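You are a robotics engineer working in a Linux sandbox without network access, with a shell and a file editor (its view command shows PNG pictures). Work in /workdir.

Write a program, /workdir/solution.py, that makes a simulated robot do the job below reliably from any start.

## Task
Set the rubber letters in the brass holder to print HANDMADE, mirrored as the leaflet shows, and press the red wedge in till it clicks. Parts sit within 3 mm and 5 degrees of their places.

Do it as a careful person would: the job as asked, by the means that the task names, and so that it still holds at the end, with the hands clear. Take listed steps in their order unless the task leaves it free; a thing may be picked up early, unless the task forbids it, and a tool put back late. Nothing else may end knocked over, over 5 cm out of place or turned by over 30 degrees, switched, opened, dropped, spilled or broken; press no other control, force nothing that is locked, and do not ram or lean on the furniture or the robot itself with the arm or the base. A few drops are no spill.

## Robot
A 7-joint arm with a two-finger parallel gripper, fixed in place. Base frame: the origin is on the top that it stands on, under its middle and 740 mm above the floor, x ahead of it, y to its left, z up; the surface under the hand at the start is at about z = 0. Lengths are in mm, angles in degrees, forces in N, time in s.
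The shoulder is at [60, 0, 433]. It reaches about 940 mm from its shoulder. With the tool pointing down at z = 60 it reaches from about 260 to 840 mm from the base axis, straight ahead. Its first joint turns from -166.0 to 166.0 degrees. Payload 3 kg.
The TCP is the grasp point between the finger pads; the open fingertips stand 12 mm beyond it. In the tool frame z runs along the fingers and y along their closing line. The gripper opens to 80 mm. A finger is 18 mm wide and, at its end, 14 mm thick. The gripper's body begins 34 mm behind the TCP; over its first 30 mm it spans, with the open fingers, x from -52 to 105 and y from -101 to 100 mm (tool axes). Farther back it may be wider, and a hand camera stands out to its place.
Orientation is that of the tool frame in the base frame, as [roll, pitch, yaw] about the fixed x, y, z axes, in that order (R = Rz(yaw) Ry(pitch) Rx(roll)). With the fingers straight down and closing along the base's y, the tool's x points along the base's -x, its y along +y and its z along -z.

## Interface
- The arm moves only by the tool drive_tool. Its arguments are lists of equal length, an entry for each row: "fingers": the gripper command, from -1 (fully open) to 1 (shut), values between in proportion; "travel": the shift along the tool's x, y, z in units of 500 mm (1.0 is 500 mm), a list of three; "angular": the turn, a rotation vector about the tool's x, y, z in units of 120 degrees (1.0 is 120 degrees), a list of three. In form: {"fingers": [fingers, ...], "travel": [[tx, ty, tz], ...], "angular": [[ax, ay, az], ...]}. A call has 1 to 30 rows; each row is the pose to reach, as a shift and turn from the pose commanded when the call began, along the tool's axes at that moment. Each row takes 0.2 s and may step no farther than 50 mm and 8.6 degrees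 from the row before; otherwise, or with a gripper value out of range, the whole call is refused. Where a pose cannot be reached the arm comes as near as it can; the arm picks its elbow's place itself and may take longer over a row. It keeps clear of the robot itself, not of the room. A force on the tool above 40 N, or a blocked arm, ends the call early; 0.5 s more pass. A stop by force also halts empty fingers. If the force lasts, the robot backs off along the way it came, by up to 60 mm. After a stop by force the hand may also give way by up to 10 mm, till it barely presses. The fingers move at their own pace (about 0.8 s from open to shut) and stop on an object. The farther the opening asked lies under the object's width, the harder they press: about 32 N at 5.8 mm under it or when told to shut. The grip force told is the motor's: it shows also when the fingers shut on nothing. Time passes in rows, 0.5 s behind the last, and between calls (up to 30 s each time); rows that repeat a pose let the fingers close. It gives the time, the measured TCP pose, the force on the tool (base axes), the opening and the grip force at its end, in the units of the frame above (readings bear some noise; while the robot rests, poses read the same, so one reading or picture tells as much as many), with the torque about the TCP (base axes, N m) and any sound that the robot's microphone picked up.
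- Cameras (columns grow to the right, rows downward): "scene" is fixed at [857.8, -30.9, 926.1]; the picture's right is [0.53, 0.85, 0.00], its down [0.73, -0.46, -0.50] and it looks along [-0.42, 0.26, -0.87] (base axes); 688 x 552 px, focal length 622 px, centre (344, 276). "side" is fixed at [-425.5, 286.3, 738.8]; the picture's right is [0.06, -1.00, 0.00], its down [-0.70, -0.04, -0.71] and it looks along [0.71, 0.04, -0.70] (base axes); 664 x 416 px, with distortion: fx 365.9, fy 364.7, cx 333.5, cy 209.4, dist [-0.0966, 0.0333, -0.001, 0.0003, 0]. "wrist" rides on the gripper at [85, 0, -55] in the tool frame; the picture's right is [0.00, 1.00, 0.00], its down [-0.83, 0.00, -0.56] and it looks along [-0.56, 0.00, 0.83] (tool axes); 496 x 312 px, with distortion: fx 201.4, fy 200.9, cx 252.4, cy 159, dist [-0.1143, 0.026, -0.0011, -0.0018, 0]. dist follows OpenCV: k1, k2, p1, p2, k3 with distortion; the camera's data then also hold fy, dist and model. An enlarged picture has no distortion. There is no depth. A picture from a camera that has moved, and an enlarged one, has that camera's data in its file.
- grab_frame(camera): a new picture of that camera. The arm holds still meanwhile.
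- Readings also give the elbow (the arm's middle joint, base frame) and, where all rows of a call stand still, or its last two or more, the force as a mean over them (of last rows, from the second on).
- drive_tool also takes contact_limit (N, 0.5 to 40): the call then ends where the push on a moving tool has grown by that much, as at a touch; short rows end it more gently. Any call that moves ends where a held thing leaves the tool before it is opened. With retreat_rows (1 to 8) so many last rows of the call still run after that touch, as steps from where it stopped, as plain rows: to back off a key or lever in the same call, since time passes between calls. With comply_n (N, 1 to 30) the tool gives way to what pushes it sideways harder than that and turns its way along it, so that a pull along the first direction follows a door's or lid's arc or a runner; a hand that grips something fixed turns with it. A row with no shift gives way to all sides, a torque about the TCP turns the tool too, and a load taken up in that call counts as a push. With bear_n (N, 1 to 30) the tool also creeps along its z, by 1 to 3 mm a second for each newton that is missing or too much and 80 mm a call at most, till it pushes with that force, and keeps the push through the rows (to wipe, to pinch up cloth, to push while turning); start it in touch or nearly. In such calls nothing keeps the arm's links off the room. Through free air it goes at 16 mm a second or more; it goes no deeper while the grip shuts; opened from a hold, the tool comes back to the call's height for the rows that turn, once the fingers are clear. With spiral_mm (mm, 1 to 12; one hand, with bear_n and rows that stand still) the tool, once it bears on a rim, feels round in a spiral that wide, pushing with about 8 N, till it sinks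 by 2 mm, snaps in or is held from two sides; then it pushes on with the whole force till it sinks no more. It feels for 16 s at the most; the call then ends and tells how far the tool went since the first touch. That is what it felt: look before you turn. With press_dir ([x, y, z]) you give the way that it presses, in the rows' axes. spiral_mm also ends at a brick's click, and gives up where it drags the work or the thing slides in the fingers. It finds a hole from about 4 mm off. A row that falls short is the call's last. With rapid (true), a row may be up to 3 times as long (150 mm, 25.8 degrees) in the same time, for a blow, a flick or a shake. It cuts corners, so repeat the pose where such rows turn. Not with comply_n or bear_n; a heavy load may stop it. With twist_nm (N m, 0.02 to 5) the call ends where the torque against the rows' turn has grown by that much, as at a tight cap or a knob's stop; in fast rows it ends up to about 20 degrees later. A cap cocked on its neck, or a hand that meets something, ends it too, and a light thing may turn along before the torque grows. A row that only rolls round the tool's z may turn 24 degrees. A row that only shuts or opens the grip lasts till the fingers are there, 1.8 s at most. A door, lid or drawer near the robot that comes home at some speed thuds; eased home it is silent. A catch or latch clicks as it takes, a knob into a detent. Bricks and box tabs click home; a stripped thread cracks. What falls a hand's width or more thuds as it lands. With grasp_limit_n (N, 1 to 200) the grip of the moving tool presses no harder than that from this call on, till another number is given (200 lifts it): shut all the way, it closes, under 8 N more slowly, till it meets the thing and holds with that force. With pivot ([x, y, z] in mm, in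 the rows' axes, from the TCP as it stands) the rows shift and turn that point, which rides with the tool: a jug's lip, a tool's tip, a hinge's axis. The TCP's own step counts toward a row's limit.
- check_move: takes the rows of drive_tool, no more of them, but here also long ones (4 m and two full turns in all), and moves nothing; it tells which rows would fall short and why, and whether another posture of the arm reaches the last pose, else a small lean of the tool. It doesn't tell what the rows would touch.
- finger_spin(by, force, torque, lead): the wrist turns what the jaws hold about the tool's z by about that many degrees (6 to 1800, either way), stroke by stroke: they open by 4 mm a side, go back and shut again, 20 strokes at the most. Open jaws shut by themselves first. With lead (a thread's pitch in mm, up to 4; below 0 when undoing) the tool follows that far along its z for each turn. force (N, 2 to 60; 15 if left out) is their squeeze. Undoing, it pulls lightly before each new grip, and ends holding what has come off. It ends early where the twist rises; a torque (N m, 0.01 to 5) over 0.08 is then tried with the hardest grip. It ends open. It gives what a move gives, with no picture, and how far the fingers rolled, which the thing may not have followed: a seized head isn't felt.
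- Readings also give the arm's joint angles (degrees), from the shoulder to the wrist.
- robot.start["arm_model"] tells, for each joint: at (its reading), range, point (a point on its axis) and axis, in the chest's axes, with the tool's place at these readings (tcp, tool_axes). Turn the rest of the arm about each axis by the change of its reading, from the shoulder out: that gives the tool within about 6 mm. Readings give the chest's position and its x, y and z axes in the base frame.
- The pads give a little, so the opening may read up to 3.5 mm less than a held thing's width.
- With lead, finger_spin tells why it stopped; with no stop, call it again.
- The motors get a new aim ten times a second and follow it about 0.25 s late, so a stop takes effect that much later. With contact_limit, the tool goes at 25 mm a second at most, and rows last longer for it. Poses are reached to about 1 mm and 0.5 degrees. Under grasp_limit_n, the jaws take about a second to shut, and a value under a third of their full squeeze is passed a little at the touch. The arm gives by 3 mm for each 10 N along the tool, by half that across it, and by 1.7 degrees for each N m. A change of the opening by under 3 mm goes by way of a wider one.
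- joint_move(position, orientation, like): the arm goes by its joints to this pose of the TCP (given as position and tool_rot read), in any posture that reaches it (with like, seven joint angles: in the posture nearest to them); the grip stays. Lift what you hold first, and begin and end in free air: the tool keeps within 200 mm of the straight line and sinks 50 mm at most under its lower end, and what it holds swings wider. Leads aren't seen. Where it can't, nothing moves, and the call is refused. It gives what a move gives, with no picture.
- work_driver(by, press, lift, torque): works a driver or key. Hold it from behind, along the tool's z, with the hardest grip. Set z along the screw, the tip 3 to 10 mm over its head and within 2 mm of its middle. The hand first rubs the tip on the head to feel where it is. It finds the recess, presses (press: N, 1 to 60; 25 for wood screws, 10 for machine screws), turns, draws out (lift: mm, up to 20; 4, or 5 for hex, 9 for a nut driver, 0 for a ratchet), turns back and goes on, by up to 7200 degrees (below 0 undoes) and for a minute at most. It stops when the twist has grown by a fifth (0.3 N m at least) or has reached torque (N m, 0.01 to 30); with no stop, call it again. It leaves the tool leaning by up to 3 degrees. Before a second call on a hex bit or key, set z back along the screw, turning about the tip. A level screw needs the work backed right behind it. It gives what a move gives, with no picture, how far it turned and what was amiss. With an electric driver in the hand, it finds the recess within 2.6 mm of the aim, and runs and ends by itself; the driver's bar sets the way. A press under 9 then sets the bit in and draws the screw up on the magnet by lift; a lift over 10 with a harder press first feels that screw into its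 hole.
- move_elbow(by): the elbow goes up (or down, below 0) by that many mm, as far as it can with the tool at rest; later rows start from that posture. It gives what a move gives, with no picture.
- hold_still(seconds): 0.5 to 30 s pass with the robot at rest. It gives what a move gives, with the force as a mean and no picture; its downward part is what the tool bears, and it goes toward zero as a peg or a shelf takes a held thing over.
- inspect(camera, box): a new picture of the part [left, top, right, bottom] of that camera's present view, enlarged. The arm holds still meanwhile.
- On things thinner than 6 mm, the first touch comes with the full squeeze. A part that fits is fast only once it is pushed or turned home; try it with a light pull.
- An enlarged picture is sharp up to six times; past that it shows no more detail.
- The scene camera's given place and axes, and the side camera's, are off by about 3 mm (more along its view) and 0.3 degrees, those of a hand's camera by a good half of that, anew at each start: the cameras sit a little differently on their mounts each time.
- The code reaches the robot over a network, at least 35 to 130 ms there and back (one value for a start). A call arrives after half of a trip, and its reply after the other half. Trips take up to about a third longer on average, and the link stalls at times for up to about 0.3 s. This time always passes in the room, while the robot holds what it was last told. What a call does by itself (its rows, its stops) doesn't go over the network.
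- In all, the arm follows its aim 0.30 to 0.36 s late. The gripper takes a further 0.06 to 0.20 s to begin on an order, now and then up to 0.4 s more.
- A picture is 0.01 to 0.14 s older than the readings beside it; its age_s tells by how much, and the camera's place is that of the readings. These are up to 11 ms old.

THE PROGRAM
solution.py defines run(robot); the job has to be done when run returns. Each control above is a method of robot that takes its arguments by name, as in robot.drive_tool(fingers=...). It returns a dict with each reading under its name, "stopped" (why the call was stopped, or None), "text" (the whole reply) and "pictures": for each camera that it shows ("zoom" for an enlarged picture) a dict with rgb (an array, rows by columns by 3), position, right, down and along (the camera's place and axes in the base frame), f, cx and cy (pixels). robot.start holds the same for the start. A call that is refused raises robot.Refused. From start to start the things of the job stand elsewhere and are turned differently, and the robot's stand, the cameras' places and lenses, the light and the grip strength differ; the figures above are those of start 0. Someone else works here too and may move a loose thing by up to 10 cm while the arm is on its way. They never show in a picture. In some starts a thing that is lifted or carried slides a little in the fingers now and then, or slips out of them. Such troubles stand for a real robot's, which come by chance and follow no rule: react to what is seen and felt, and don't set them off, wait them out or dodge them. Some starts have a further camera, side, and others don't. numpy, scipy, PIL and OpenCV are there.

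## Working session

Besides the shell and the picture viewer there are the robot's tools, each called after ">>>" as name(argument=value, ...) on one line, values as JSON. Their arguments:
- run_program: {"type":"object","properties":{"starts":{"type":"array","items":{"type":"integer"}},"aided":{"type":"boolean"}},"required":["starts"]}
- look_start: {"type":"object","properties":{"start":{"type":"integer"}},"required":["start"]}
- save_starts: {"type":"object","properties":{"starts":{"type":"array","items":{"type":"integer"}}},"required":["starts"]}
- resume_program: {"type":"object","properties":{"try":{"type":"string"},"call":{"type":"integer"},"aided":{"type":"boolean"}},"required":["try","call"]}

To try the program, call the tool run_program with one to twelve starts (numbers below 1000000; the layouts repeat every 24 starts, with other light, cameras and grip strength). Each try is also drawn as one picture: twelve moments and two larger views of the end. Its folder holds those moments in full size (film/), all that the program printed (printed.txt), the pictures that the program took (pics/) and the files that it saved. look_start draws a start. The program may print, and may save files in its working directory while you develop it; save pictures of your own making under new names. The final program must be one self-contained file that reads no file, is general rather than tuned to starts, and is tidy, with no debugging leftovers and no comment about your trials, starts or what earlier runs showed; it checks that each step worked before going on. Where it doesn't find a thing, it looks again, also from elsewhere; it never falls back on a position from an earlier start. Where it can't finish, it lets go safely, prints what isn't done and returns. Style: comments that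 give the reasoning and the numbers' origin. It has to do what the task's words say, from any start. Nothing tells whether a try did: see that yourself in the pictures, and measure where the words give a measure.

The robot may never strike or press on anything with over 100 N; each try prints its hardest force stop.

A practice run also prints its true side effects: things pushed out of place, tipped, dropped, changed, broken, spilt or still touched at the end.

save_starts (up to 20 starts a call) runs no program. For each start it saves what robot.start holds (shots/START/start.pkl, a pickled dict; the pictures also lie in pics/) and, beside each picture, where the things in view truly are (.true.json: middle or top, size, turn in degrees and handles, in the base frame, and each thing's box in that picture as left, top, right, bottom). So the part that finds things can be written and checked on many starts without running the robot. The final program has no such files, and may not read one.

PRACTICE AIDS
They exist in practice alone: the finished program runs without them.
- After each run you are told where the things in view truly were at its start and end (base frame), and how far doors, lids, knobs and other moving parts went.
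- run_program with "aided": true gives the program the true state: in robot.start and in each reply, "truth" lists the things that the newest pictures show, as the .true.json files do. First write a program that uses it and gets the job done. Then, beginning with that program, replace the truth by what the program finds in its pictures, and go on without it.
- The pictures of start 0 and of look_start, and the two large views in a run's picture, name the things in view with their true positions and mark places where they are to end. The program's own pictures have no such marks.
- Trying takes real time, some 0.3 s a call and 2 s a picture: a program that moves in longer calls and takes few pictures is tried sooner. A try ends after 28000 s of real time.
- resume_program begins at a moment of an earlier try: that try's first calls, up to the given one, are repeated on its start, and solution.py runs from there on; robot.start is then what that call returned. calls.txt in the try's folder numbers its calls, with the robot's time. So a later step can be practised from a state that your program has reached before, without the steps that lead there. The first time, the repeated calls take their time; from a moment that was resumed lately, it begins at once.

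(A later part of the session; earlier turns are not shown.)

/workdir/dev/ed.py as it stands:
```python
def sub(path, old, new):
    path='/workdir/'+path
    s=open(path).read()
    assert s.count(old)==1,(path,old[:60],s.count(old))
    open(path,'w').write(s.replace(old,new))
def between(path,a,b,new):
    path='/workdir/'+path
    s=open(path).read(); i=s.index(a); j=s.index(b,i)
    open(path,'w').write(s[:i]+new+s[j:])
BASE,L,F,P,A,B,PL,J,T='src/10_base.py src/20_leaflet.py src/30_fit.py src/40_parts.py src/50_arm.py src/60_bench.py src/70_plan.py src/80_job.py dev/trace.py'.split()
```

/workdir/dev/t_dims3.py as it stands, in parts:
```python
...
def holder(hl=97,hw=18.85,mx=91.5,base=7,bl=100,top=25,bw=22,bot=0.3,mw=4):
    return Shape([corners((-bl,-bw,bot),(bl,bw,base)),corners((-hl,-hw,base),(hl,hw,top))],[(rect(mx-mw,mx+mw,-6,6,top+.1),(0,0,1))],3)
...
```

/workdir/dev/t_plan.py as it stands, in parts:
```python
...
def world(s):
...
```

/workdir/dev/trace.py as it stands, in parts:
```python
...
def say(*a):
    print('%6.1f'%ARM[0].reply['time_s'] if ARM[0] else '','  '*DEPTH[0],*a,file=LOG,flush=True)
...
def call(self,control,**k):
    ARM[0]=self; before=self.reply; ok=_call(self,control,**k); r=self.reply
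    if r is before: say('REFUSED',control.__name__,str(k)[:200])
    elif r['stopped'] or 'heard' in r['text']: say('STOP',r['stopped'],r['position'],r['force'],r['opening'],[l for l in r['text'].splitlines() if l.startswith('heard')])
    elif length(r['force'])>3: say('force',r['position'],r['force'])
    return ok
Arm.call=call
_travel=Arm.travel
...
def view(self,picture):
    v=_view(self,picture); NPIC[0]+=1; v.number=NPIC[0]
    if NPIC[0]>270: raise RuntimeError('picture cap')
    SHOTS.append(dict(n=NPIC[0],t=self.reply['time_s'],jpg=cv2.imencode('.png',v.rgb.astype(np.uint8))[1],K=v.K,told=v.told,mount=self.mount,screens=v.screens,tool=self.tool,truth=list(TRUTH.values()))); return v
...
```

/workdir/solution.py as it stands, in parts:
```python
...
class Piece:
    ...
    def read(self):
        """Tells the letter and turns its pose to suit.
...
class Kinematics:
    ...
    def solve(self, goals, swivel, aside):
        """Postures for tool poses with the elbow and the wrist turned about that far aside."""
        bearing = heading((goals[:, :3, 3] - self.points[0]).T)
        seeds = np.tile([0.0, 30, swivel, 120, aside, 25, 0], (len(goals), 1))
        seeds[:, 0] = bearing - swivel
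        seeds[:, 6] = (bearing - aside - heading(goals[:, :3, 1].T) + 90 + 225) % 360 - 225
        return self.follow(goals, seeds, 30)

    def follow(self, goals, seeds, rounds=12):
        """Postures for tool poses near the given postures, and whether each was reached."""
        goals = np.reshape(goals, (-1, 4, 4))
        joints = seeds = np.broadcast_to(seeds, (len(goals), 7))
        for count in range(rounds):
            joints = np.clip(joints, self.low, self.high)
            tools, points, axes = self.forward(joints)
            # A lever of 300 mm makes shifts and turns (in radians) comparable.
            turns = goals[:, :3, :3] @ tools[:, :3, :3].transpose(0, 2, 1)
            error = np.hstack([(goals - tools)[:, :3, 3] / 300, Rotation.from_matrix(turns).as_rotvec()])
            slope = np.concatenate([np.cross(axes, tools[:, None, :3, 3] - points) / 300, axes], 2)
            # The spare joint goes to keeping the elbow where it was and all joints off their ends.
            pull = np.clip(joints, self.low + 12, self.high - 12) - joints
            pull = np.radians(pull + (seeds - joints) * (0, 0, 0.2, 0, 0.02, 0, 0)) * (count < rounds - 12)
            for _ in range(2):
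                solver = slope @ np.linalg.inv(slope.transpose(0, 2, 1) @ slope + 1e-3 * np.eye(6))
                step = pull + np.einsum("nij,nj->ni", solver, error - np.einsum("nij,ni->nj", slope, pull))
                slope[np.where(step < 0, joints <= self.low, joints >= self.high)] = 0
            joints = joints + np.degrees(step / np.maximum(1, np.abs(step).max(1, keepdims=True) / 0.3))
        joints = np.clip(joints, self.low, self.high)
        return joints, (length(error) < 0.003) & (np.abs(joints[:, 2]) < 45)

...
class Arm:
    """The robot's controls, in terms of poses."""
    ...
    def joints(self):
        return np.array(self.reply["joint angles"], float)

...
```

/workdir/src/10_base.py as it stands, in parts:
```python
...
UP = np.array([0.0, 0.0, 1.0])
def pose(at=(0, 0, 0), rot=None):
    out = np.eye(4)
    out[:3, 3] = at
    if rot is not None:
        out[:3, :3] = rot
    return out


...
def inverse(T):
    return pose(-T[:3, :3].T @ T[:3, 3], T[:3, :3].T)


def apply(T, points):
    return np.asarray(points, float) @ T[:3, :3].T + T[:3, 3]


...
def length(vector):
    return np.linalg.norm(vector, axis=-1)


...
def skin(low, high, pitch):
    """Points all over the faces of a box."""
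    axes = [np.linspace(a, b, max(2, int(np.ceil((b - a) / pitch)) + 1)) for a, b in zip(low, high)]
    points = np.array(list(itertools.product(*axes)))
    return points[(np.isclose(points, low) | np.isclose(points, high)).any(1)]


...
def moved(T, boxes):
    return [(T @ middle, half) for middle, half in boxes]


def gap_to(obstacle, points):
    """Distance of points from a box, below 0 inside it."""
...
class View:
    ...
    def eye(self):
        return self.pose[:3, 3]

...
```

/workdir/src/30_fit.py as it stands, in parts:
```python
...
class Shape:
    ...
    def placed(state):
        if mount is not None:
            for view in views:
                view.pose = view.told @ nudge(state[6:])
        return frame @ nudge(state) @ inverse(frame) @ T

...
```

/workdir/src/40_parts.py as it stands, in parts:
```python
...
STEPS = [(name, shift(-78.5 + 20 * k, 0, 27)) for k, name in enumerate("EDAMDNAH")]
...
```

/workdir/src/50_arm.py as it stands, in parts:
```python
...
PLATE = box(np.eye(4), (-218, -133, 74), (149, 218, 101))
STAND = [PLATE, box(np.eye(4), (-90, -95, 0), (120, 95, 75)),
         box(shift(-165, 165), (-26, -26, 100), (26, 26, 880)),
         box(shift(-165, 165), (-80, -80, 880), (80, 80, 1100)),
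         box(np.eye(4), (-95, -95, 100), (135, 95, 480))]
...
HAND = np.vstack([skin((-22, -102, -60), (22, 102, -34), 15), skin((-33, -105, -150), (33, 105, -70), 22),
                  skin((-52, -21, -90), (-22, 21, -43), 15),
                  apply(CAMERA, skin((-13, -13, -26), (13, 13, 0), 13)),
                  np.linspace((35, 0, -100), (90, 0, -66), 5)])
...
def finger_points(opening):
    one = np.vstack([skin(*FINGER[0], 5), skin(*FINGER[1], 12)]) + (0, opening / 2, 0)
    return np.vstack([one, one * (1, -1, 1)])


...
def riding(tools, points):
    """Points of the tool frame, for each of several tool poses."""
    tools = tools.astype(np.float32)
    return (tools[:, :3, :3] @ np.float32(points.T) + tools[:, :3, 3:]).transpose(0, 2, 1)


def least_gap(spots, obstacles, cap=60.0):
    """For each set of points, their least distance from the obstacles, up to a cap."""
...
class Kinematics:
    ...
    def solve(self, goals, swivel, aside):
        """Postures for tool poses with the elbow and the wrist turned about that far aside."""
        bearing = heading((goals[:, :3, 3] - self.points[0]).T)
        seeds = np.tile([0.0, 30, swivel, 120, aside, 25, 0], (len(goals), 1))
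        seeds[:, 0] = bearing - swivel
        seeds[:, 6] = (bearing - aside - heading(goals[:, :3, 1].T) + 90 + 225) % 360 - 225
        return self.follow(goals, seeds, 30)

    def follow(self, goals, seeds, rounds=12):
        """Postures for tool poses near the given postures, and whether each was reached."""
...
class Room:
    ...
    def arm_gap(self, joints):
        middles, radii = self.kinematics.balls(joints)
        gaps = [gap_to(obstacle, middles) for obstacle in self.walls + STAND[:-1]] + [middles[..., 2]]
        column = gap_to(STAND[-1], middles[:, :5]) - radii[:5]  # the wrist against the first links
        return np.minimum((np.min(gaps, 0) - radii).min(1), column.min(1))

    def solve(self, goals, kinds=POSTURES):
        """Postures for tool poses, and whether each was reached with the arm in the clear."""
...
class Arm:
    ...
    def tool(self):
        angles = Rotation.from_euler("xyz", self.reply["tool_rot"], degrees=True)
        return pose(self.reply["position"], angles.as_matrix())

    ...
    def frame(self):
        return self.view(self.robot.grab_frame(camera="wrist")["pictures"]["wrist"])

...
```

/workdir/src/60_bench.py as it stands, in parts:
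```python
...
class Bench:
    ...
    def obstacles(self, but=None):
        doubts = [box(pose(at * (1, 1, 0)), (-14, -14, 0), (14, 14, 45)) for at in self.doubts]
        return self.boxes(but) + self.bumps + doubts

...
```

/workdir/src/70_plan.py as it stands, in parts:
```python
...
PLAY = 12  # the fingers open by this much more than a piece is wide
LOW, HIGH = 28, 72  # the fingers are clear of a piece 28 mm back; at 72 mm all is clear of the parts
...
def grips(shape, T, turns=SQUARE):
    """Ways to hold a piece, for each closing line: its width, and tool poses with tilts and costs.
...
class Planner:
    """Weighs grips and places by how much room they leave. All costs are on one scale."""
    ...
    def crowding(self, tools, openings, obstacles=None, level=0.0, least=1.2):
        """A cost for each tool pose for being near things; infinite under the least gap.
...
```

View /workdir/pics/z.png

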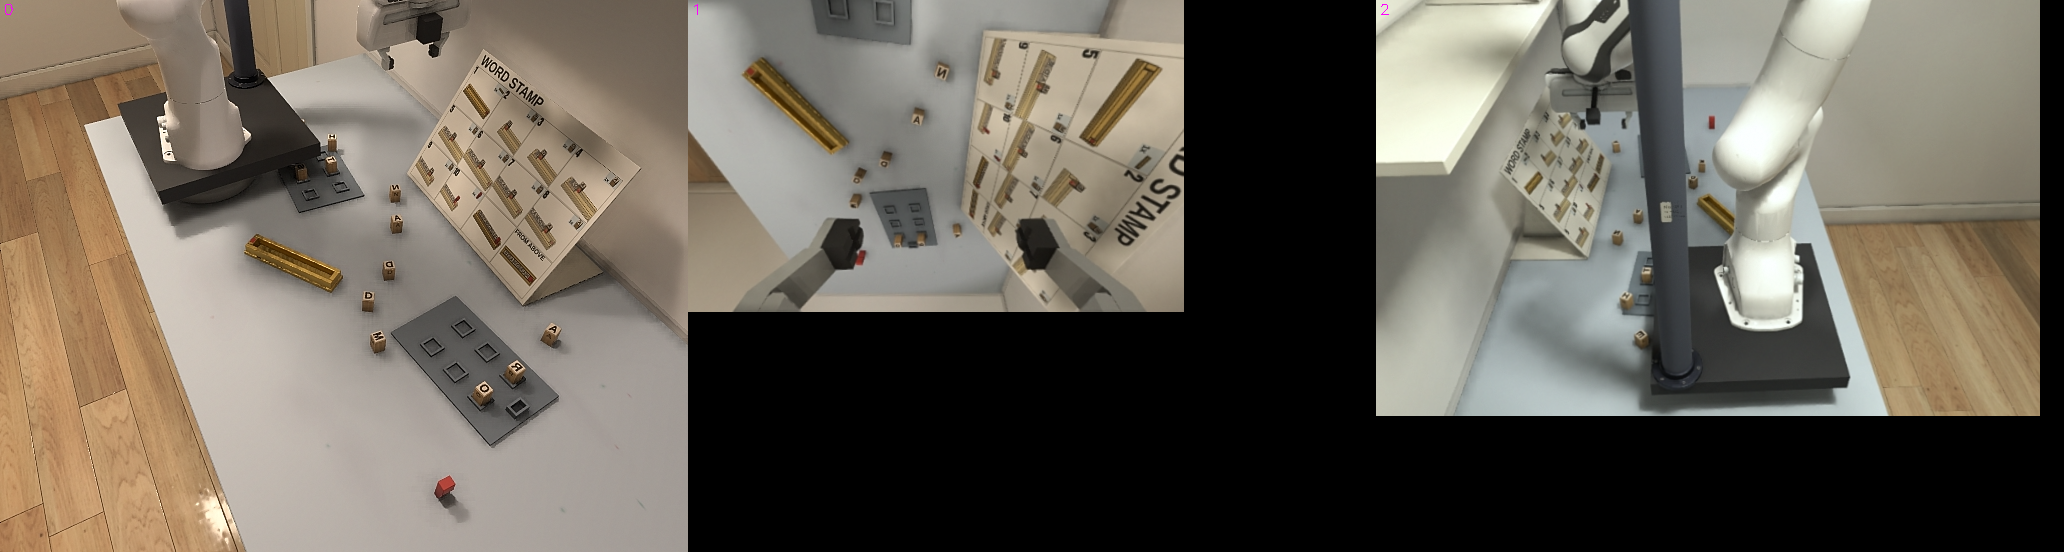

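```bash
cd /workdir/dev && export OMP_NUM_THREADS=1 && cat > t_w.py <<'E'
from t_plan import *
s,k=int(sys.argv[1]),int(sys.argv[2])
a,b=world(s); P=Planner(b)
for (name,slot),p in list(zip(STEPS,list(b.loose)))[:k]:
    p.pose=b.holder@slot; b.loose.remove(p); b.placed.append(p)
p=b.loose[0]; slot=STEPS[k][1]
obs=b.obstacles(p); self=P
def why(tool,joints,width,obstacles,load):
        out=''
        spots = apply(load[0], skin(-load[1], load[1], 7))
        lowest = apply(tool, np.vstack([HAND, finger_points(width), spots]))[:, 2].min()
        across, back, at = tool[:3, 1], -tool[:3, 2], tool[:3, 3] * (1, 1, 0) + 90 * UP
        away = np.array([gap_to(PLATE, at + step) - gap_to(PLATE, at - step) for step in np.eye(3)]) * (1, 1, 0)
        asides = [[far * way] for far in (50, 100) for way in (away / (length(away) + 1e-9), -self.room.frame[:3, 1])]
        for first, aside in itertools.product((UP, back, back * (1, 1, 0) + 0.2 * UP), [[]] + asides):
            first = first - across * (first @ across)
            shifts = list(np.cumsum([LOW * first / length(first)] + aside, 0))
            shifts += [shifts[-1] + UP * max(HIGH - lowest - shifts[-1][2], 15)]
            line = np.vstack([np.linspace(a, b, 6) for a, b in zip([np.zeros(3)] + shifts, shifts)])
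            tools = np.array([pose(step) @ tool for step in line])
            c=np.isinf(self.crowding(tools, [width + PLAY], obstacles + moved(tool, [load]), least=0.2))
            if c.any(): out+=' c%d'%c.argmax(); continue
            if least_gap(riding(tools, spots), obstacles + STAND + self.room.walls)[1:].min() < -2.5: out+=' load'; continue
            postures, reached = self.kinematics.follow(tools, joints, 20)
            out+=' r%d/%d j%d g%d j3=%d'%(reached.sum(),len(tools),np.abs(np.diff(postures, axis=0)).max(),self.room.arm_gap(postures).min(),np.abs(postures[:,2]).max())
        return out
for width,tools,tilts,costs in grips(p.shape,p.pose,eval(sys.argv[3])):
    c=P.crowding(tools,[width,width+PLAY],obs,p.level); ok=np.isfinite(c)
    for t in np.unique(tilts[ok]):
        i=np.argmin(np.where(tilts==t,costs+c,np.inf)); J,r=a.room.solve(tools[i])
        if r[0]: print(round(width),t,J[0].round(),why(tools[i],J[0],width,obs,(inverse(tools[i])@p.pose,p.shape.half)))
E
python t_w.py 23 0 SKEWED
```

```text
27 -40 [  23.   73.   50.  141.  -64.   60. -114.]  r10/12 j1 g82 j3=60 r15/18 j1 g63 j3=61 c7 r14/18 j3 g13 j3=61 c7 r10/12 j1 g77 j3=60 r15/18 j1 g45 j3=61 c9 r14/18 j3 g-4 j3=61 c8 r10/12 j1 g74 j3=60 r15/18 j1 g37 j3=61 c9 r15/18 j3 g-12 j3=61 c8
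27 -30 [  24.   69.   48.  145.  -74.   52. -107.]  r10/12 j1 g71 j3=60 r15/18 j1 g51 j3=60 c7 r15/18 j3 g34 j3=61 c7 r10/12 j1 g67 j3=60 r15/18 j1 g47 j3=61 c8 r15/18 j3 g30 j3=61 c7 r10/12 j2 g64 j3=60 r16/18 j1 g44 j3=61 c9 r15/18 j3 g18 j3=61 c8
27 -40 [  38.   69.   51.  138.  -64.   69. -131.]  r9/12 j1 g12 j3=60 r15/18 j1 g0 j3=60 c8 r16/18 j3 g-8 j3=59 c7 r10/12 j1 g7 j3=60 r15/18 j1 g-3 j3=60 c10 r16/18 j3 g-9 j3=59 c8 r10/12 j1 g5 j3=60 r16/18 j1 g-5 j3=60 c10 r16/18 j3 g-13 j3=59 c8
27 -30 [  36.   66.   50.  143.  -74.   60. -126.]  r10/12 j1 g18 j3=61 r15/18 j1 g2 j3=60 c7 r15/18 j3 g-11 j3=60 c7 r10/12 j1 g12 j3=61 r15/18 j1 g-2 j3=60 c9 r16/18 j3 g-13 j3=60 c8 r10/12 j2 g8 j3=61 r16/18 j1 g-6 j3=60 c9 r16/18 j3 g-15 j3=59 c8
28 -40 [  30.   70.   51.  140.  -63.   65. -123.]  r9/12 j1 g42 j3=61 r14/18 j1 g25 j3=61 c9 r14/18 j3 g9 j3=61 c8 r9/12 j1 g36 j3=61 r15/18 j1 g20 j3=61 c11 r14/18 j3 g-8 j3=61 c9 r10/12 j1 g33 j3=61 r15/18 j1 g17 j3=61 c14 r15/18 j3 g-17 j3=60 c9
28 -30 [  30.   66.   50.  145.  -73.   56. -117.]  r9/12 j1 g42 j3=61 r15/18 j1 g23 j3=61 c9 r15/18 j3 g7 j3=61 c8 r9/12 j1 g37 j3=61 r15/18 j1 g19 j3=61 c10 r15/18 j3 g4 j3=61 c8 r10/12 j2 g33 j3=61 r15/18 j1 g15 j3=61 c11 r15/18 j3 g1 j3=61 c9
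24 45 [ 46.  70.  51. 133. -63.  78.  41.]  c1 c1 c1 c1 c1 c1 c1 c1 c1 c1 r11/12 j1 g-4 j3=59 r17/18 j1 g-7 j3=58 c8 r18/18 j3 g-25 j3=57 c7
24 50 [ 48.  72.  51. 130. -61.  83.  40.]  c1 c1 c1 c1 c1 c1 c1 c1 c1 c1 r11/12 j1 g5 j3=58 r18/18 j1 g-11 j3=57 c8 r18/18 j3 g-26 j3=56 c7
27 20 [ 33.  63.  49. 148. -86.  53.  61.]  r10/12 j1 g28 j3=61 r15/18 j1 g13 j3=61 c7 r15/18 j3 g-1 j3=61 c7 r10/12 j1 g24 j3=61 r15/18 j1 g9 j3=61 c8 r15/18 j3 g-5 j3=60 c7 r10/12 j2 g19 j3=61 r16/18 j1 g3 j3=61 c9 r16/18 j3 g-10 j3=60 c8
27 30 [ 36.  65.  50. 143. -74.  60.  54.]  r10/12 j1 g18 j3=60 r15/18 j1 g2 j3=60 c7 r15/18 j3 g-11 j3=60 c7 r10/12 j1 g12 j3=61 r15/18 j1 g-2 j3=60 c9 r16/18 j3 g-14 j3=59 c8 r10/12 j2 g8 j3=61 r16/18 j1 g-6 j3=60 c10 r16/18 j3 g-16 j3=59 c8
27 40 [ 38.  69.  50. 138. -64.  69.  49.]  r10/12 j1 g13 j3=60 r16/18 j1 g0 j3=60 c8 r16/18 j3 g-7 j3=59 c7 r10/12 j1 g7 j3=60 r16/18 j1 g-3 j3=60 c10 r16/18 j3 g-8 j3=59 c8 r10/12 j1 g5 j3=60 r16/18 j1 g-4 j3=59 c10 r17/18 j3 g-13 j3=58 c8
27 45 [ 39.  71.  51. 135. -60.  74.  48.]  r10/12 j1 g13 j3=59 r16/18 j1 g3 j3=59 c8 r16/18 j3 g-2 j3=58 c7 r10/12 j1 g9 j3=60 r16/18 j1 g1 j3=59 c10 r17/18 j3 g-22 j3=58 c8 r10/12 j1 g7 j3=60 r16/18 j1 g1 j3=59 c11 r17/18 j3 g-29 j3=58 c9
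27 50 [ 41.  74.  51. 130. -57.  79.  46.]  r11/12 j1 g24 j3=58 r17/18 j1 g16 j3=58 c9 r17/18 j3 g-20 j3=58 c8 r11/12 j1 g21 j3=59 r17/18 j1 g6 j3=58 c11 r18/18 j4 g-41 j3=57 c9 r11/12 j1 g21 j3=59 r17/18 j1 g2 j3=58 c10 r18/18 j4 g-47 j3=57 c8
28 20 [ 29.  63.  48. 149. -86.  49.  72.]  r10/12 j2 g45 j3=60 r15/18 j1 g28 j3=61 c8 r15/18 j3 g12 j3=61 c7 r10/12 j1 g42 j3=61 r15/18 j1 g25 j3=61 c9 r15/18 j3 g9 j3=61 c8 r10/12 j2 g38 j3=61 r16/18 j2 g20 j3=61 c10 r16/18 j3 g5 j3=61 c8
28 30 [ 31.  65.  49. 145. -73.  55.  63.]  r10/12 j1 g39 j3=60 r15/18 j1 g21 j3=61 c8 r15/18 j3 g4 j3=60 c7 r10/12 j1 g35 j3=61 r15/18 j1 g16 j3=61 c10 r15/18 j3 g1 j3=60 c8 r10/12 j2 g31 j3=61 r16/18 j1 g12 j3=60 c11 r16/18 j3 g-1 j3=60 c9
28 40 [ 31.  69.  50. 140. -62.  63.  57.]  r9/12 j1 g36 j3=60 r15/18 j1 g19 j3=61 c9 r15/18 j3 g6 j3=60 c8 r10/12 j1 g30 j3=61 r15/18 j1 g14 j3=60 c11 r15/18 j3 g-8 j3=60 c9 r10/12 j1 g27 j3=61 r16/18 j1 g11 j3=60 c14 r16/18 j3 g-17 j3=60 c9
28 45 [ 32.  71.  51. 137. -57.  68.  54.]  r10/12 j1 g37 j3=60 r15/18 j1 g21 j3=60 c9 r15/18 j3 g-6 j3=60 c8 r10/12 j1 g30 j3=60 r15/18 j1 g17 j3=60 c13 r16/18 j3 g-26 j3=59 c9 r10/12 j1 g28 j3=60 r16/18 j1 g15 j3=60 c14 r16/18 j3 g-33 j3=59 c9
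```

```bash
cd /workdir/dev && export OMP_NUM_THREADS=1 && python - <<'E'
from ed import *
sub(A,"        return self.follow(goals, seeds, 30)\n","        joints, reached = self.follow(goals, seeds, 30)\n        return joints, reached & (np.abs(joints[:, 2]) < 58)  # beyond that the elbow hangs down\n")
sub(A,'''        joints = np.clip(joints, self.low, self.high)
        return joints, (length(error) < 0.003) & (np.abs(joints[:, 2]) < 58)''','''        return np.clip(joints, self.low, self.high), length(error) < 0.003''')
sub(T,"    return ok\nArm.call=call","""    if self.room is not None and r is not before:
        g=self.room.arm_gap(self.joints[None])[0]
        if g<4 or abs(self.joints[2])>42 and abs(self.joints[1])>15: say('ARM gap %.0f'%g,control.__name__,self.joints.round(),r['position'])
    return ok
Arm.call=call""")
sub(T,"NPIC[0]>270","NPIC[0]>330")
E
python t_plan.py "[23,3]"; ./build.sh dev/trace.py; cat build.sh; python -c "import ast;ast.parse(open('/workdir/solution.py').read())"
```

```text
23 E:y+30K>(541)y+0 D:y+0 A:y+0 M:y+0 D:y+0 N:y+0 A:y-10 H:y-20 w:y+30 16s
3 E:y+40/ D:y+0 A:y-10 M:y+0 D:y+0 N:y-10 A:y+0 H:y+50 w~:y-20>(319)y-30 14s
#!/bin/bash
# usage: build.sh [extra files]; concatenates src and the extras into solution.py
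cd /workdir; cat src/*.py "$@" > solution.py; python3 -m py_compile solution.py
```

>>> run_program(starts=[3,5,13,23,1,4,8,9,10,11,12,15], aided=true)

```text
start 3: the program ran to its end; ended at 1289 s after 761 calls; force stops 0; side effects: none; picture: runs/018_start3/film.png
truly, at the start (base frame, mm): brass letter holder middle [317.0, 115.0, 13.0], turned 90.0 degrees; rubber letter e middle [16.0, 227.0, 24.0], turned 92.0 degrees; rubber letter d middle [441.0, 114.0, 18.0], turned -132.0 degrees; rubber letter a middle [706.0, 461.0, 18.0], turned -90.0 degrees; rubber letter m middle [495.0, 224.0, 18.0], turned -26.0 degrees; rubber letter d middle [260.0, 346.0, 18.0], turned -100.0 degrees; rubber letter n middle [257.0, 232.0, 18.0], turned 36.0 degrees; rubber letter a middle [485.0, 329.0, 18.0], turned -152.0 degrees; rubber letter h middle [108.0, 487.0, 18.0], turned -150.0 degrees; red wedge middle [781.0, 347.0, 7.0], turned -168.0 degrees; second letter board middle [675.0, 234.0, 9.0], turned -3.0 degrees; rubber letter o middle [733.0, 196.0, 24.0], turned -3.0 degrees; rubber letter r middle [737.0, 266.0, 24.0], turned -3.0 degrees; rubber letter s middle [112.0, 222.0, 24.0], turned -3.0 degrees; word stamp leaflet middle [358.0, 519.0, 133.0], turned 2.0 degrees
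truly, at the end (base frame, mm): brass letter holder middle [317.0, 115.0, 13.0], turned 90.0 degrees; rubber letter e middle [318.0, 37.0, 27.0], turned 90.0 degrees; rubber letter d middle [317.0, 57.0, 27.0], turned 90.0 degrees; rubber letter a middle [317.0, 157.0, 27.0], turned 90.0 degrees; rubber letter m middle [317.0, 97.0, 27.0], turned 90.0 degrees; rubber letter d middle [318.0, 117.0, 27.0], turned 90.0 degrees; rubber letter n middle [317.0, 137.0, 27.0], turned 90.0 degrees; rubber letter a middle [318.0, 77.0, 27.0], turned 90.0 degrees; rubber letter h middle [317.0, 177.0, 27.0], turned 90.0 degrees; red wedge middle [317.0, 196.0, 31.0], turned 90.0 degrees; rubber letter s middle [112.0, 222.0, 24.0], turned -3.0 degrees; rubber letter t middle [115.0, 292.0, 24.0], turned -3.0 degrees; first letter board middle [114.0, 257.0, 6.0], turned -3.0 degrees; word stamp leaflet middle [358.0, 519.0, 133.0], turned 2.0 degrees; second letter board middle [675.0, 234.0, 9.0], turned -3.0 degrees
HANDMADE is set, and the wedge has clicked in.
pictures 180 real 2343 cpu 294 drops []

start 5: the program ran to its end; ended at 861 s after 522 calls; force stops 0; side effects: none; picture: runs/018_start5/film.png
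truly, at the start (base frame, mm): brass letter holder middle [293.0, 447.0, 13.0], turned -2.0 degrees; rubber letter e middle [396.0, 691.0, 18.0], turned -48.0 degrees; rubber letter d middle [387.0, 392.0, 18.0], turned 89.0 degrees; rubber letter a middle [312.0, 335.0, 18.0], turned 107.0 degrees; rubber letter m middle [300.0, 592.0, 18.0], turned -16.0 degrees; rubber letter d middle [334.0, 541.0, 18.0], turned -170.0 degrees; rubber letter n middle [369.0, 71.0, 24.0], turned 65.0 degrees; rubber letter a middle [269.0, 381.0, 18.0], turned 129.0 degrees; rubber letter h middle [291.0, 628.0, 10.0], turned 73.0 degrees; red wedge middle [159.0, 229.0, 22.0], turned -44.0 degrees; second letter board middle [305.0, 183.0, 9.0], turned -90.0 degrees; rubber letter o middle [270.0, 123.0, 24.0], turned -90.0 degrees; rubber letter r middle [340.0, 123.0, 24.0], turned -90.0 degrees
truly, at the end (base frame, mm): brass letter holder middle [293.0, 447.0, 13.0], turned -2.0 degrees; rubber letter e middle [215.0, 451.0, 27.0], turned -2.0 degrees; rubber letter d middle [295.0, 447.0, 27.0], turned -2.0 degrees; rubber letter a middle [335.0, 445.0, 27.0], turned -2.0 degrees; rubber letter m middle [275.0, 448.0, 27.0], turned -2.0 degrees; rubber letter d middle [235.0, 449.0, 27.0], turned -2.0 degrees; rubber letter n middle [315.0, 446.0, 27.0], turned -2.0 degrees; rubber letter a middle [255.0, 449.0, 27.0], turned -2.0 degrees; rubber letter h middle [355.0, 444.0, 27.0], turned -2.0 degrees; red wedge middle [373.0, 444.0, 31.0], turned -2.0 degrees; word stamp leaflet middle [580.0, 488.0, 133.0], turned -90.0 degrees; second letter board middle [305.0, 183.0, 9.0], turned -90.0 degrees; rubber letter o middle [270.0, 123.0, 24.0], turned -90.0 degrees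; rubber letter r middle [340.0, 123.0, 24.0], turned -90.0 degrees; rubber letter t middle [328.0, 750.0, 24.0], turned -94.0 degrees; rubber letter s middle [258.0, 755.0, 24.0], turned -94.0 degrees
HANDMADE is set, and the wedge has clicked in.
pictures 149 real 1764 cpu 211 drops []

start 13: the program ran to its end; ended at 915 s after 555 calls; force stops 0; side effects: none; picture: runs/018_start13/film.png
truly, at the start (base frame, mm): brass letter holder middle [522.0, 342.0, 13.0], turned 153.0 degrees; rubber letter e middle [66.0, 295.0, 18.0], turned -46.0 degrees; rubber letter d middle [768.0, 428.0, 18.0], turned 95.0 degrees; rubber letter a middle [753.0, 398.0, 10.0], turned -125.0 degrees; rubber letter m middle [585.0, 114.0, 18.0], turned 173.0 degrees; rubber letter d middle [136.0, 477.0, 18.0], turned -136.0 degrees; rubber letter n middle [550.0, 214.0, 18.0], turned 154.0 degrees; rubber letter a middle [396.0, 193.0, 18.0], turned 85.0 degrees; rubber letter h middle [320.0, 377.0, 18.0], turned -92.0 degrees; red wedge middle [771.0, 139.0, 22.0], turned 84.0 degrees
truly, at the end (base frame, mm): brass letter holder middle [522.0, 342.0, 13.0], turned 153.0 degrees; rubber letter e middle [592.0, 307.0, 27.0], turned 153.0 degrees; rubber letter d middle [574.0, 316.0, 27.0], turned 153.0 degrees; rubber letter a middle [485.0, 361.0, 27.0], turned 153.0 degrees; rubber letter m middle [538.0, 334.0, 27.0], turned 153.0 degrees; rubber letter d middle [520.0, 343.0, 27.0], turned 153.0 degrees; rubber letter n middle [503.0, 352.0, 27.0], turned 153.0 degrees; rubber letter a middle [556.0, 325.0, 27.0], turned 153.0 degrees; rubber letter h middle [466.0, 369.0, 27.0], turned 153.0 degrees; red wedge middle [450.0,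 378.0, 31.0], turned 154.0 degrees; word stamp leaflet middle [486.0, 569.0, 133.0], turned -4.0 degrees; second letter board middle [767.0, 305.0, 9.0], turned 0.0 degrees; rubber letter r middle [827.0, 340.0, 24.0], turned 0.0 degrees; rubber letter o middle [827.0, 270.0, 24.0], turned 0.0 degrees; rubber letter t middle [188.0, 335.0, 24.0], turned -1.0 degrees; rubber letter s middle [187.0, 265.0, 24.0], turned -1.0 degrees
HANDMADE is set, and the wedge has clicked in.
pictures 147 real 1855 cpu 218 drops []

start 23: the program ran to its end; ended at 900 s after 517 calls; force stops 0; side effects: none; picture: runs/018_start23/film.png
truly, at the start (base frame, mm): brass letter holder middle [355.0, 52.0, 13.0], turned -148.0 degrees; rubber letter e middle [-39.0, 248.0, 18.0], turned -48.0 degrees; rubber letter d middle [511.0, 131.0, 18.0], turned -125.0 degrees; rubber letter a middle [719.0, 374.0, 18.0], turned 20.0 degrees; rubber letter m middle [595.0, 103.0, 18.0], turned -6.0 degrees; rubber letter d middle [464.0, 202.0, 18.0], turned 70.0 degrees; rubber letter n middle [278.0, 327.0, 18.0], turned 70.0 degrees; rubber letter a middle [361.0, 281.0, 18.0], turned 73.0 degrees; rubber letter h middle [62.0, 286.0, 24.0], turned -119.0 degrees; red wedge middle [856.0, 61.0, 22.0], turned -1.0 degrees; word stamp leaflet middle [432.0, 484.0, 133.0], turned -2.0 degrees; rubber letter t middle [137.0, 245.0, 24.0], turned -6.0 degrees; rubber letter s middle [129.0, 176.0, 24.0], turned -6.0 degrees; first letter board middle [133.0, 210.0, 6.0], turned -6.0 degrees; album leaflet middle [430.0, 484.0, 743.0], turned 0.0 degrees
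truly, at the end (base frame, mm): brass letter holder middle [356.0, 52.0, 13.0], turned -147.0 degrees; rubber letter e middle [421.0, 94.0, 27.0], turned -147.0 degrees; rubber letter d middle [405.0, 83.0, 27.0], turned -147.0 degrees; rubber letter a middle [320.0, 29.0, 27.0], turned -147.0 degrees; rubber letter m middle [371.0, 61.0, 27.0], turned -147.0 degrees; rubber letter d middle [354.0, 51.0, 27.0], turned -147.0 degrees; rubber letter n middle [337.0, 39.0, 27.0], turned -147.0 degrees; rubber letter a middle [388.0, 72.0, 27.0], turned -147.0 degrees; rubber letter h middle [303.0, 19.0, 27.0], turned -147.0 degrees; red wedge middle [288.0, 8.0, 31.0], turned -147.0 degrees; rubber letter s middle [129.0, 176.0, 24.0], turned -6.0 degrees; first letter board middle [133.0, 210.0, 6.0], turned -6.0 degrees; rubber letter t middle [137.0, 245.0, 24.0], turned -6.0 degrees; second letter board middle [696.0, 226.0, 9.0], turned 6.0 degrees
HANDMADE is set, and the wedge has clicked in.
pictures 139 real 1807 cpu 229 drops []

start 1: the program ran to its end; ended at 672 s after 400 calls; force stops 0; side effects: none; picture: runs/018_start1/film.png
truly, at the start (base frame, mm): brass letter holder middle [351.0, -321.0, 13.0], turned 91.0 degrees; rubber letter e middle [288.0, -139.0, 24.0], turned -101.0 degrees; rubber letter d middle [272.0, -437.0, 18.0], turned 3.0 degrees; rubber letter a middle [352.0, -516.0, 24.0], turned 104.0 degrees; rubber letter m middle [278.0, -201.0, 18.0], turned 65.0 degrees; rubber letter d middle [284.0, -277.0, 18.0], turned -15.0 degrees; rubber letter n middle [162.0, -459.0, 18.0], turned 138.0 degrees; rubber letter a middle [417.0, -64.0, 18.0], turned 162.0 degrees; rubber letter h middle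 [295.0, 35.0, 24.0], turned 53.0 degrees; red wedge middle [228.0, -381.0, 22.0], turned -124.0 degrees; rubber letter t middle [330.0, -52.0, 24.0], turned -87.0 degrees; word stamp leaflet middle [575.0, -350.0, 133.0], turned -86.0 degrees; first letter board middle [295.0, -54.0, 6.0], turned -87.0 degrees; rubber letter s middle [260.0, -56.0, 24.0], turned -87.0 degrees
truly, at the end (base frame, mm): brass letter holder middle [351.0, -321.0, 13.0], turned 91.0 degrees; rubber letter e middle [354.0, -399.0, 27.0], turned 91.0 degrees; rubber letter d middle [353.0, -379.0, 27.0], turned 91.0 degrees; rubber letter a middle [352.0, -359.0, 27.0], turned 91.0 degrees; rubber letter m middle [352.0, -339.0, 27.0], turned 91.0 degrees; rubber letter d middle [351.0, -319.0, 27.0], turned 91.0 degrees; rubber letter n middle [351.0, -299.0, 27.0], turned 91.0 degrees; rubber letter a middle [350.0, -279.0, 27.0], turned 91.0 degrees; rubber letter h middle [349.0, -259.0, 27.0], turned 91.0 degrees; red wedge middle [349.0, -240.0, 31.0], turned 91.0 degrees; word stamp leaflet middle [575.0, -350.0, 133.0], turned -86.0 degrees; rubber letter t middle [330.0, -52.0, 24.0], turned -87.0 degrees; rubber letter s middle [260.0, -56.0, 24.0], turned -87.0 degrees; first letter board middle [295.0, -54.0, 6.0], turned -87.0 degrees; second letter board middle [285.0, -621.0, 9.0], turned -89.0 degrees; rubber letter r middle [320.0, -681.0, 24.0], turned -89.0 degrees
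HANDMADE is set, and the wedge has clicked in.
pictures 118 real 1405 cpu 154 drops []

start 4: the program ran to its end; ended at 764 s after 439 calls; force stops 0; side effects: none; picture: runs/018_start4/film.png
truly, at the start (base frame, mm): brass letter holder middle [472.0, -109.0, 13.0], turned 40.0 degrees; rubber letter e middle [284.0, -103.0, 18.0], turned 93.0 degrees; rubber letter d middle [645.0, -454.0, 18.0], turned -47.0 degrees; rubber letter a middle [434.0, -231.0, 18.0], turned -148.0 degrees; rubber letter m middle [557.0, -142.0, 18.0], turned -98.0 degrees; rubber letter d middle [339.0, 245.0, 18.0], turned 156.0 degrees; rubber letter n middle [351.0, -116.0, 18.0], turned -58.0 degrees; rubber letter a middle [472.0, 0.0, 18.0], turned -156.0 degrees; rubber letter h middle [393.0, 84.0, 18.0], turned 100.0 degrees; red wedge middle [873.0, -182.0, 22.0], turned -149.0 degrees; second letter board middle [652.0, -291.0, 9.0], turned -45.0 degrees; rubber letter o middle [670.0, -359.0, 24.0], turned -45.0 degrees; rubber letter r middle [719.0, -309.0, 24.0], turned -45.0 degrees; word stamp leaflet middle [634.0, 106.0, 133.0], turned -46.0 degrees
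truly, at the end (base frame, mm): brass letter holder middle [472.0, -109.0, 13.0], turned 40.0 degrees; rubber letter e middle [412.0, -159.0, 27.0], turned 40.0 degrees; rubber letter d middle [427.0, -146.0, 27.0], turned 40.0 degrees; rubber letter a middle [443.0, -134.0, 27.0], turned 40.0 degrees; rubber letter m middle [457.0, -120.0, 27.0], turned 40.0 degrees; rubber letter d middle [473.0, -108.0, 27.0], turned 40.0 degrees; rubber letter n middle [489.0, -95.0, 27.0], turned 40.0 degrees; rubber letter a middle [504.0, -82.0, 27.0], turned 40.0 degrees; rubber letter h middle [519.0, -69.0, 27.0], turned 40.0 degrees; red wedge middle [533.0, -57.0, 31.0], turned 40.0 degrees; word stamp leaflet middle [634.0, 106.0, 133.0], turned -46.0 degrees; second letter board middle [652.0, -291.0, 9.0], turned -45.0 degrees; rubber letter r middle [719.0, -309.0, 24.0], turned -45.0 degrees; rubber letter o middle [670.0, -359.0, 24.0], turned -45.0 degrees; rubber letter t middle [271.0, 139.0, 24.0], turned -45.0 degrees; rubber letter s middle [221.0, 90.0, 24.0], turned -45.0 degrees
HANDMADE is set, and the wedge has clicked in.
pictures 126 real 1549 cpu 177 drops []

start 8: the program ran to its end; ended at 1156 s after 646 calls; force stops 0; side effects: none; picture: runs/018_start8/film.png
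truly, at the start (base frame, mm): brass letter holder middle [327.0, 199.0, 13.0], turned -92.0 degrees; rubber letter e middle [258.0, 351.0, 18.0], turned 140.0 degrees; rubber letter d middle [442.0, 260.0, 18.0], turned -169.0 degrees; rubber letter a middle [475.0, 428.0, 18.0], turned -73.0 degrees; rubber letter m middle [613.0, 507.0, 18.0], turned -108.0 degrees; rubber letter d middle [-76.0, 337.0, 10.0], turned -14.0 degrees; rubber letter n middle [633.0, 133.0, 18.0], turned 82.0 degrees; rubber letter a middle [-134.0, 427.0, 18.0], turned -34.0 degrees; rubber letter h middle [122.0, 307.0, 24.0], turned 146.0 degrees; red wedge middle [426.0, 393.0, 22.0], turned -104.0 degrees; word stamp leaflet middle [319.0, 564.0, 133.0], turned 3.0 degrees; album leaflet middle [330.0, 584.0, 743.0], turned 0.0 degrees; rubber letter t middle [43.0, 340.0, 24.0], turned 0.0 degrees; rubber letter s middle [43.0, 270.0, 24.0], turned 0.0 degrees; first letter board middle [43.0, 305.0, 6.0], turned 0.0 degrees
truly, at the end (base frame, mm): brass letter holder middle [327.0, 199.0, 13.0], turned -92.0 degrees; rubber letter e middle [330.0, 277.0, 27.0], turned -92.0 degrees; rubber letter d middle [328.0, 257.0, 27.0], turned -92.0 degrees; rubber letter a middle [329.0, 237.0, 27.0], turned -92.0 degrees; rubber letter m middle [328.0, 217.0, 27.0], turned -92.0 degrees; rubber letter d middle [327.0, 197.0, 27.0], turned -92.0 degrees; rubber letter n middle [326.0, 177.0, 27.0], turned -92.0 degrees; rubber letter a middle [326.0, 157.0, 27.0], turned -92.0 degrees; rubber letter h middle [326.0, 137.0, 27.0], turned -92.0 degrees; red wedge middle [325.0, 118.0, 31.0], turned -92.0 degrees; rubber letter s middle [43.0, 270.0, 24.0], turned 0.0 degrees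; rubber letter t middle [43.0, 340.0, 24.0], turned 0.0 degrees; first letter board middle [43.0, 305.0, 6.0], turned 0.0 degrees; word stamp leaflet middle [319.0, 564.0, 133.0], turned 3.0 degrees
HANDMADE is set, and the wedge has clicked in.
pictures 172 real 2067 cpu 257 drops [array([259.4, 351.1, 101.4]), array([630. , 412.4, 102.7])]

start 9: the program ran to its end; ended at 944 s after 577 calls; force stops 0; side effects: none; picture: runs/018_start9/film.png
truly, at the start (base frame, mm): brass letter holder middle [460.0, 157.0, 13.0], turned 118.0 degrees; rubber letter e middle [361.0, 127.0, 18.0], turned 62.0 degrees; rubber letter d middle [674.0, 153.0, 18.0], turned -120.0 degrees; rubber letter a middle [662.0, 369.0, 10.0], turned 27.0 degrees; rubber letter m middle [476.0, 297.0, 18.0], turned 160.0 degrees; rubber letter d middle [237.0, 211.0, 24.0], turned -111.0 degrees; rubber letter n middle [847.0, 167.0, 10.0], turned -151.0 degrees; rubber letter a middle [223.0, 370.0, 18.0], turned 102.0 degrees; rubber letter h middle [355.0, 219.0, 18.0], turned -121.0 degrees; red wedge middle [884.0, 138.0, 22.0], turned 124.0 degrees; second letter board middle [733.0, 265.0, 9.0], turned 2.0 degrees
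truly, at the end (base frame, mm): brass letter holder middle [460.0, 157.0, 13.0], turned 118.0 degrees; rubber letter e middle [497.0, 88.0, 27.0], turned 118.0 degrees; rubber letter d middle [488.0, 105.0, 27.0], turned 118.0 degrees; rubber letter a middle [478.0, 123.0, 27.0], turned 118.0 degrees; rubber letter m middle [469.0, 141.0, 27.0], turned 118.0 degrees; rubber letter d middle [460.0, 158.0, 27.0], turned 118.0 degrees; rubber letter n middle [450.0, 176.0, 27.0], turned 118.0 degrees; rubber letter a middle [441.0, 194.0, 27.0], turned 118.0 degrees; rubber letter h middle [432.0, 212.0, 27.0], turned 118.0 degrees; red wedge middle [423.0, 228.0, 31.0], turned 118.0 degrees; second letter board middle [733.0, 265.0, 9.0], turned 2.0 degrees; word stamp leaflet middle [448.0, 513.0, 133.0], turned -3.0 degrees; rubber letter o middle [794.0, 232.0, 24.0], turned 2.0 degrees; rubber letter r middle [792.0, 302.0, 24.0], turned 2.0 degrees; rubber letter s middle [143.0, 209.0, 24.0], turned -5.0 degrees; rubber letter t middle [150.0, 279.0, 24.0], turned -5.0 degrees
HANDMADE is set, and the wedge has clicked in.
pictures 156 real 1833 cpu 223 drops []

start 10: the program ran to its end; ended at 811 s after 495 calls; force stops 0; side effects: none; picture: runs/018_start10/film.png
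truly, at the start (base frame, mm): brass letter holder middle [272.0, 337.0, 13.0], turned -9.0 degrees; rubber letter e middle [140.0, 265.0, 18.0], turned -171.0 degrees; rubber letter d middle [780.0, 270.0, 18.0], turned -60.0 degrees; rubber letter a middle [301.0, 215.0, 18.0], turned 95.0 degrees; rubber letter m middle [508.0, 224.0, 24.0], turned -83.0 degrees; rubber letter d middle [244.0, 201.0, 18.0], turned 126.0 degrees; rubber letter n middle [736.0, 176.0, 18.0], turned -125.0 degrees; rubber letter a middle [188.0, 178.0, 18.0], turned 153.0 degrees; rubber letter h middle [119.0, 328.0, 18.0], turned 105.0 degrees; red wedge middle [419.0, 260.0, 28.0], turned 167.0 degrees; second letter board middle [548.0, 240.0, 9.0], turned 9.0 degrees; rubber letter o middle [612.0, 215.0, 24.0], turned 9.0 degrees; rubber letter r middle [601.0, 284.0, 24.0], turned 9.0 degrees
truly, at the end (base frame, mm): brass letter holder middle [272.0, 337.0, 13.0], turned -9.0 degrees; rubber letter e middle [195.0, 348.0, 27.0], turned -9.0 degrees; rubber letter d middle [274.0, 337.0, 27.0], turned -9.0 degrees; rubber letter a middle [235.0, 343.0, 27.0], turned -9.0 degrees; rubber letter m middle [254.0, 339.0, 27.0], turned -9.0 degrees; rubber letter d middle [215.0, 346.0, 27.0], turned -9.0 degrees; rubber letter n middle [294.0, 333.0, 27.0], turned -9.0 degrees; rubber letter a middle [314.0, 331.0, 27.0], turned -9.0 degrees; rubber letter h middle [333.0, 328.0, 27.0], turned -9.0 degrees; red wedge middle [352.0, 325.0, 31.0], turned -9.0 degrees; word stamp leaflet middle [264.0, 533.0, 133.0], turned 2.0 degrees; second letter board middle [548.0, 240.0, 9.0], turned 9.0 degrees; rubber letter r middle [601.0, 284.0, 24.0], turned 9.0 degrees; rubber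 letter o middle [612.0, 215.0, 24.0], turned 9.0 degrees; rubber letter t middle [-7.0, 290.0, 24.0], turned 0.0 degrees; rubber letter s middle [-7.0, 220.0, 24.0], turned 0.0 degrees
HANDMADE is set, and the wedge has clicked in.
pictures 131 real 1668 cpu 184 drops []

start 11: the program ran to its end; ended at 1011 s after 618 calls; force stops 0; side effects: none; picture: runs/018_start11/film.png
truly, at the start (base frame, mm): brass letter holder middle [292.0, 210.0, 13.0], turned 114.0 degrees; rubber letter e middle [50.0, 418.0, 18.0], turned -75.0 degrees; rubber letter d middle [667.0, 197.0, 10.0], turned 99.0 degrees; rubber letter a middle [535.0, 197.0, 10.0], turned 55.0 degrees; rubber letter m middle [407.0, 278.0, 18.0], turned -77.0 degrees; rubber letter d middle [135.0, 440.0, 18.0], turned 13.0 degrees; rubber letter n middle [821.0, 265.0, 18.0], turned 76.0 degrees; rubber letter a middle [438.0, 318.0, 18.0], turned -71.0 degrees; rubber letter h middle [6.0, 542.0, 18.0], turned 53.0 degrees; red wedge middle [791.0, 236.0, 7.0], turned 102.0 degrees
truly, at the end (base frame, mm): brass letter holder middle [292.0, 210.0, 13.0], turned 114.0 degrees; rubber letter e middle [323.0, 138.0, 27.0], turned 114.0 degrees; rubber letter d middle [291.0, 211.0, 27.0], turned 114.0 degrees; rubber letter a middle [275.0, 248.0, 27.0], turned 114.0 degrees; rubber letter m middle [299.0, 193.0, 27.0], turned 114.0 degrees; rubber letter d middle [315.0, 157.0, 27.0], turned 114.0 degrees; rubber letter n middle [283.0, 230.0, 27.0], turned 114.0 degrees; rubber letter a middle [308.0, 175.0, 27.0], turned 114.0 degrees; rubber letter h middle [266.0, 266.0, 27.0], turned 114.0 degrees; red wedge middle [259.0, 284.0, 31.0], turned 114.0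 degrees; rubber letter s middle [48.0, 259.0, 24.0], turned -6.0 degrees; rubber letter t middle [56.0, 328.0, 24.0], turned -6.0 degrees; first letter board middle [52.0, 293.0, 6.0], turned -6.0 degrees; word stamp leaflet middle [338.0, 580.0, 133.0], turned 0.0 degrees; second letter board middle [622.0, 296.0, 9.0], turned 1.0 degrees; rubber letter o middle [682.0, 261.0, 24.0], turned 1.0 degrees
HANDMADE is set, and the wedge has clicked in.
pictures 151 real 1974 cpu 232 drops []

start 12: the program ran to its end; ended at 2044 s after 1094 calls; force stops 0; side effects: none; picture: runs/018_start12/film.png
truly, at the start (base frame, mm): brass letter holder middle [343.0, 347.0, 13.0], turned -180.0 degrees; rubber letter e middle [-29.0, 442.0, 18.0], turned 135.0 degrees; rubber letter d middle [451.0, 275.0, 18.0], turned 176.0 degrees; rubber letter a middle [582.0, 524.0, 18.0], turned 153.0 degrees; rubber letter m middle [698.0, 507.0, 18.0], turned -159.0 degrees; rubber letter d middle [147.0, 416.0, 18.0], turned -114.0 degrees; rubber letter n middle [512.0, 187.0, 18.0], turned 157.0 degrees; rubber letter a middle [247.0, 434.0, 18.0], turned -115.0 degrees; rubber letter h middle [258.0, 226.0, 18.0], turned -171.0 degrees; red wedge middle [689.0, 406.0, 6.0], turned 108.0 degrees; rubber letter t middle [51.0, 328.0, 24.0], turned -6.0 degrees; word stamp leaflet middle [324.0, 564.0, 133.0], turned 0.0 degrees; rubber letter s middle [45.0, 259.0, 24.0], turned -6.0 degrees; first letter board middle [48.0, 294.0, 6.0], turned -6.0 degrees
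truly, at the end (base frame, mm): brass letter holder middle [343.0, 347.0, 13.0], turned -180.0 degrees; rubber letter e middle [421.0, 347.0, 27.0], turned -180.0 degrees; rubber letter d middle [401.0, 348.0, 27.0], turned -180.0 degrees; rubber letter a middle [301.0, 347.0, 27.0], turned -180.0 degrees; rubber letter m middle [361.0, 347.0, 27.0], turned -180.0 degrees; rubber letter d middle [341.0, 348.0, 27.0], turned -180.0 degrees; rubber letter n middle [321.0, 348.0, 27.0], turned -180.0 degrees; rubber letter a middle [381.0, 348.0, 27.0], turned -180.0 degrees; rubber letter h middle [281.0, 347.0, 27.0], turned -180.0 degrees; red wedge middle [386.0, 103.0, 6.0], turned -168.0 degrees; word stamp leaflet middle [324.0, 564.0, 133.0], turned 0.0 degrees; rubber letter t middle [51.0, 328.0, 24.0], turned -6.0 degrees; rubber letter s middle [45.0, 259.0, 24.0], turned -6.0 degrees; first letter board middle [48.0, 294.0, 6.0], turned -6.0 degrees; second letter board middle [617.0, 305.0, 9.0], turned 0.0 degrees; rubber letter r middle [677.0, 340.0, 24.0], turned 0.0 degrees
Not finished: wedge could not be set. Not done: wedge.
pictures 251 real 3178 cpu 615 drops []

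start 15: the program ran to its end; ended at 2056 s after 1119 calls; force stops 0; side effects: none; picture: runs/018_start15/film.png
truly, at the start (base frame, mm): brass letter holder middle [355.0, 162.0, 13.0], turned -142.0 degrees; rubber letter e middle [98.0, 250.0, 24.0], turned -106.0 degrees; rubber letter d middle [822.0, 127.0, 18.0], turned 63.0 degrees; rubber letter a middle [500.0, 349.0, 18.0], turned 54.0 degrees; rubber letter m middle [776.0, 379.0, 18.0], turned -173.0 degrees; rubber letter d middle [216.0, 137.0, 18.0], turned 145.0 degrees; rubber letter n middle [562.0, 368.0, 18.0], turned 137.0 degrees; rubber letter a middle [226.0, 373.0, 18.0], turned 118.0 degrees; rubber letter h middle [162.0, 352.0, 18.0], turned 107.0 degrees; red wedge middle [774.0, 185.0, 28.0], turned -33.0 degrees; second letter board middle [667.0, 255.0, 9.0], turned 0.0 degrees; rubber letter o middle [727.0, 220.0, 24.0], turned 0.0 degrees; rubber letter r middle [727.0, 290.0, 24.0], turned 0.0 degrees
truly, at the end (base frame, mm): brass letter holder middle [355.0, 163.0, 13.0], turned -142.0 degrees; rubber letter e middle [417.0, 210.0, 27.0], turned -143.0 degrees; rubber letter d middle [354.0, 161.0, 27.0], turned -143.0 degrees; rubber letter a middle [386.0, 186.0, 27.0], turned -143.0 degrees; rubber letter m middle [370.0, 174.0, 27.0], turned -143.0 degrees; rubber letter d middle [401.0, 198.0, 27.0], turned -143.0 degrees; rubber letter n middle [338.0, 150.0, 27.0], turned -143.0 degrees; rubber letter a middle [322.0, 137.0, 27.0], turned -143.0 degrees; rubber letter h middle [306.0, 125.0, 27.0], turned -143.0 degrees; red wedge middle [291.0, 114.0, 31.0], turned -142.0 degrees; rubber letter s middle [102.0, 215.0, 24.0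], turned 0.0 degrees; rubber letter t middle [102.0, 285.0, 24.0], turned 0.0 degrees; word stamp leaflet middle [370.0, 518.0, 133.0], turned 3.0 degrees; first letter board middle [102.0, 250.0, 6.0], turned 0.0 degrees; second letter board middle [667.0, 255.0, 9.0], turned 0.0 degrees; rubber letter o middle [727.0, 220.0, 24.0], turned 0.0 degrees
HANDMADE is set, and the wedge has clicked in.
pictures 265 real 3239 cpu 584 drops [array([321.9, 309.3, 111.2]), array([532. , 218.4, 145.8])]
```

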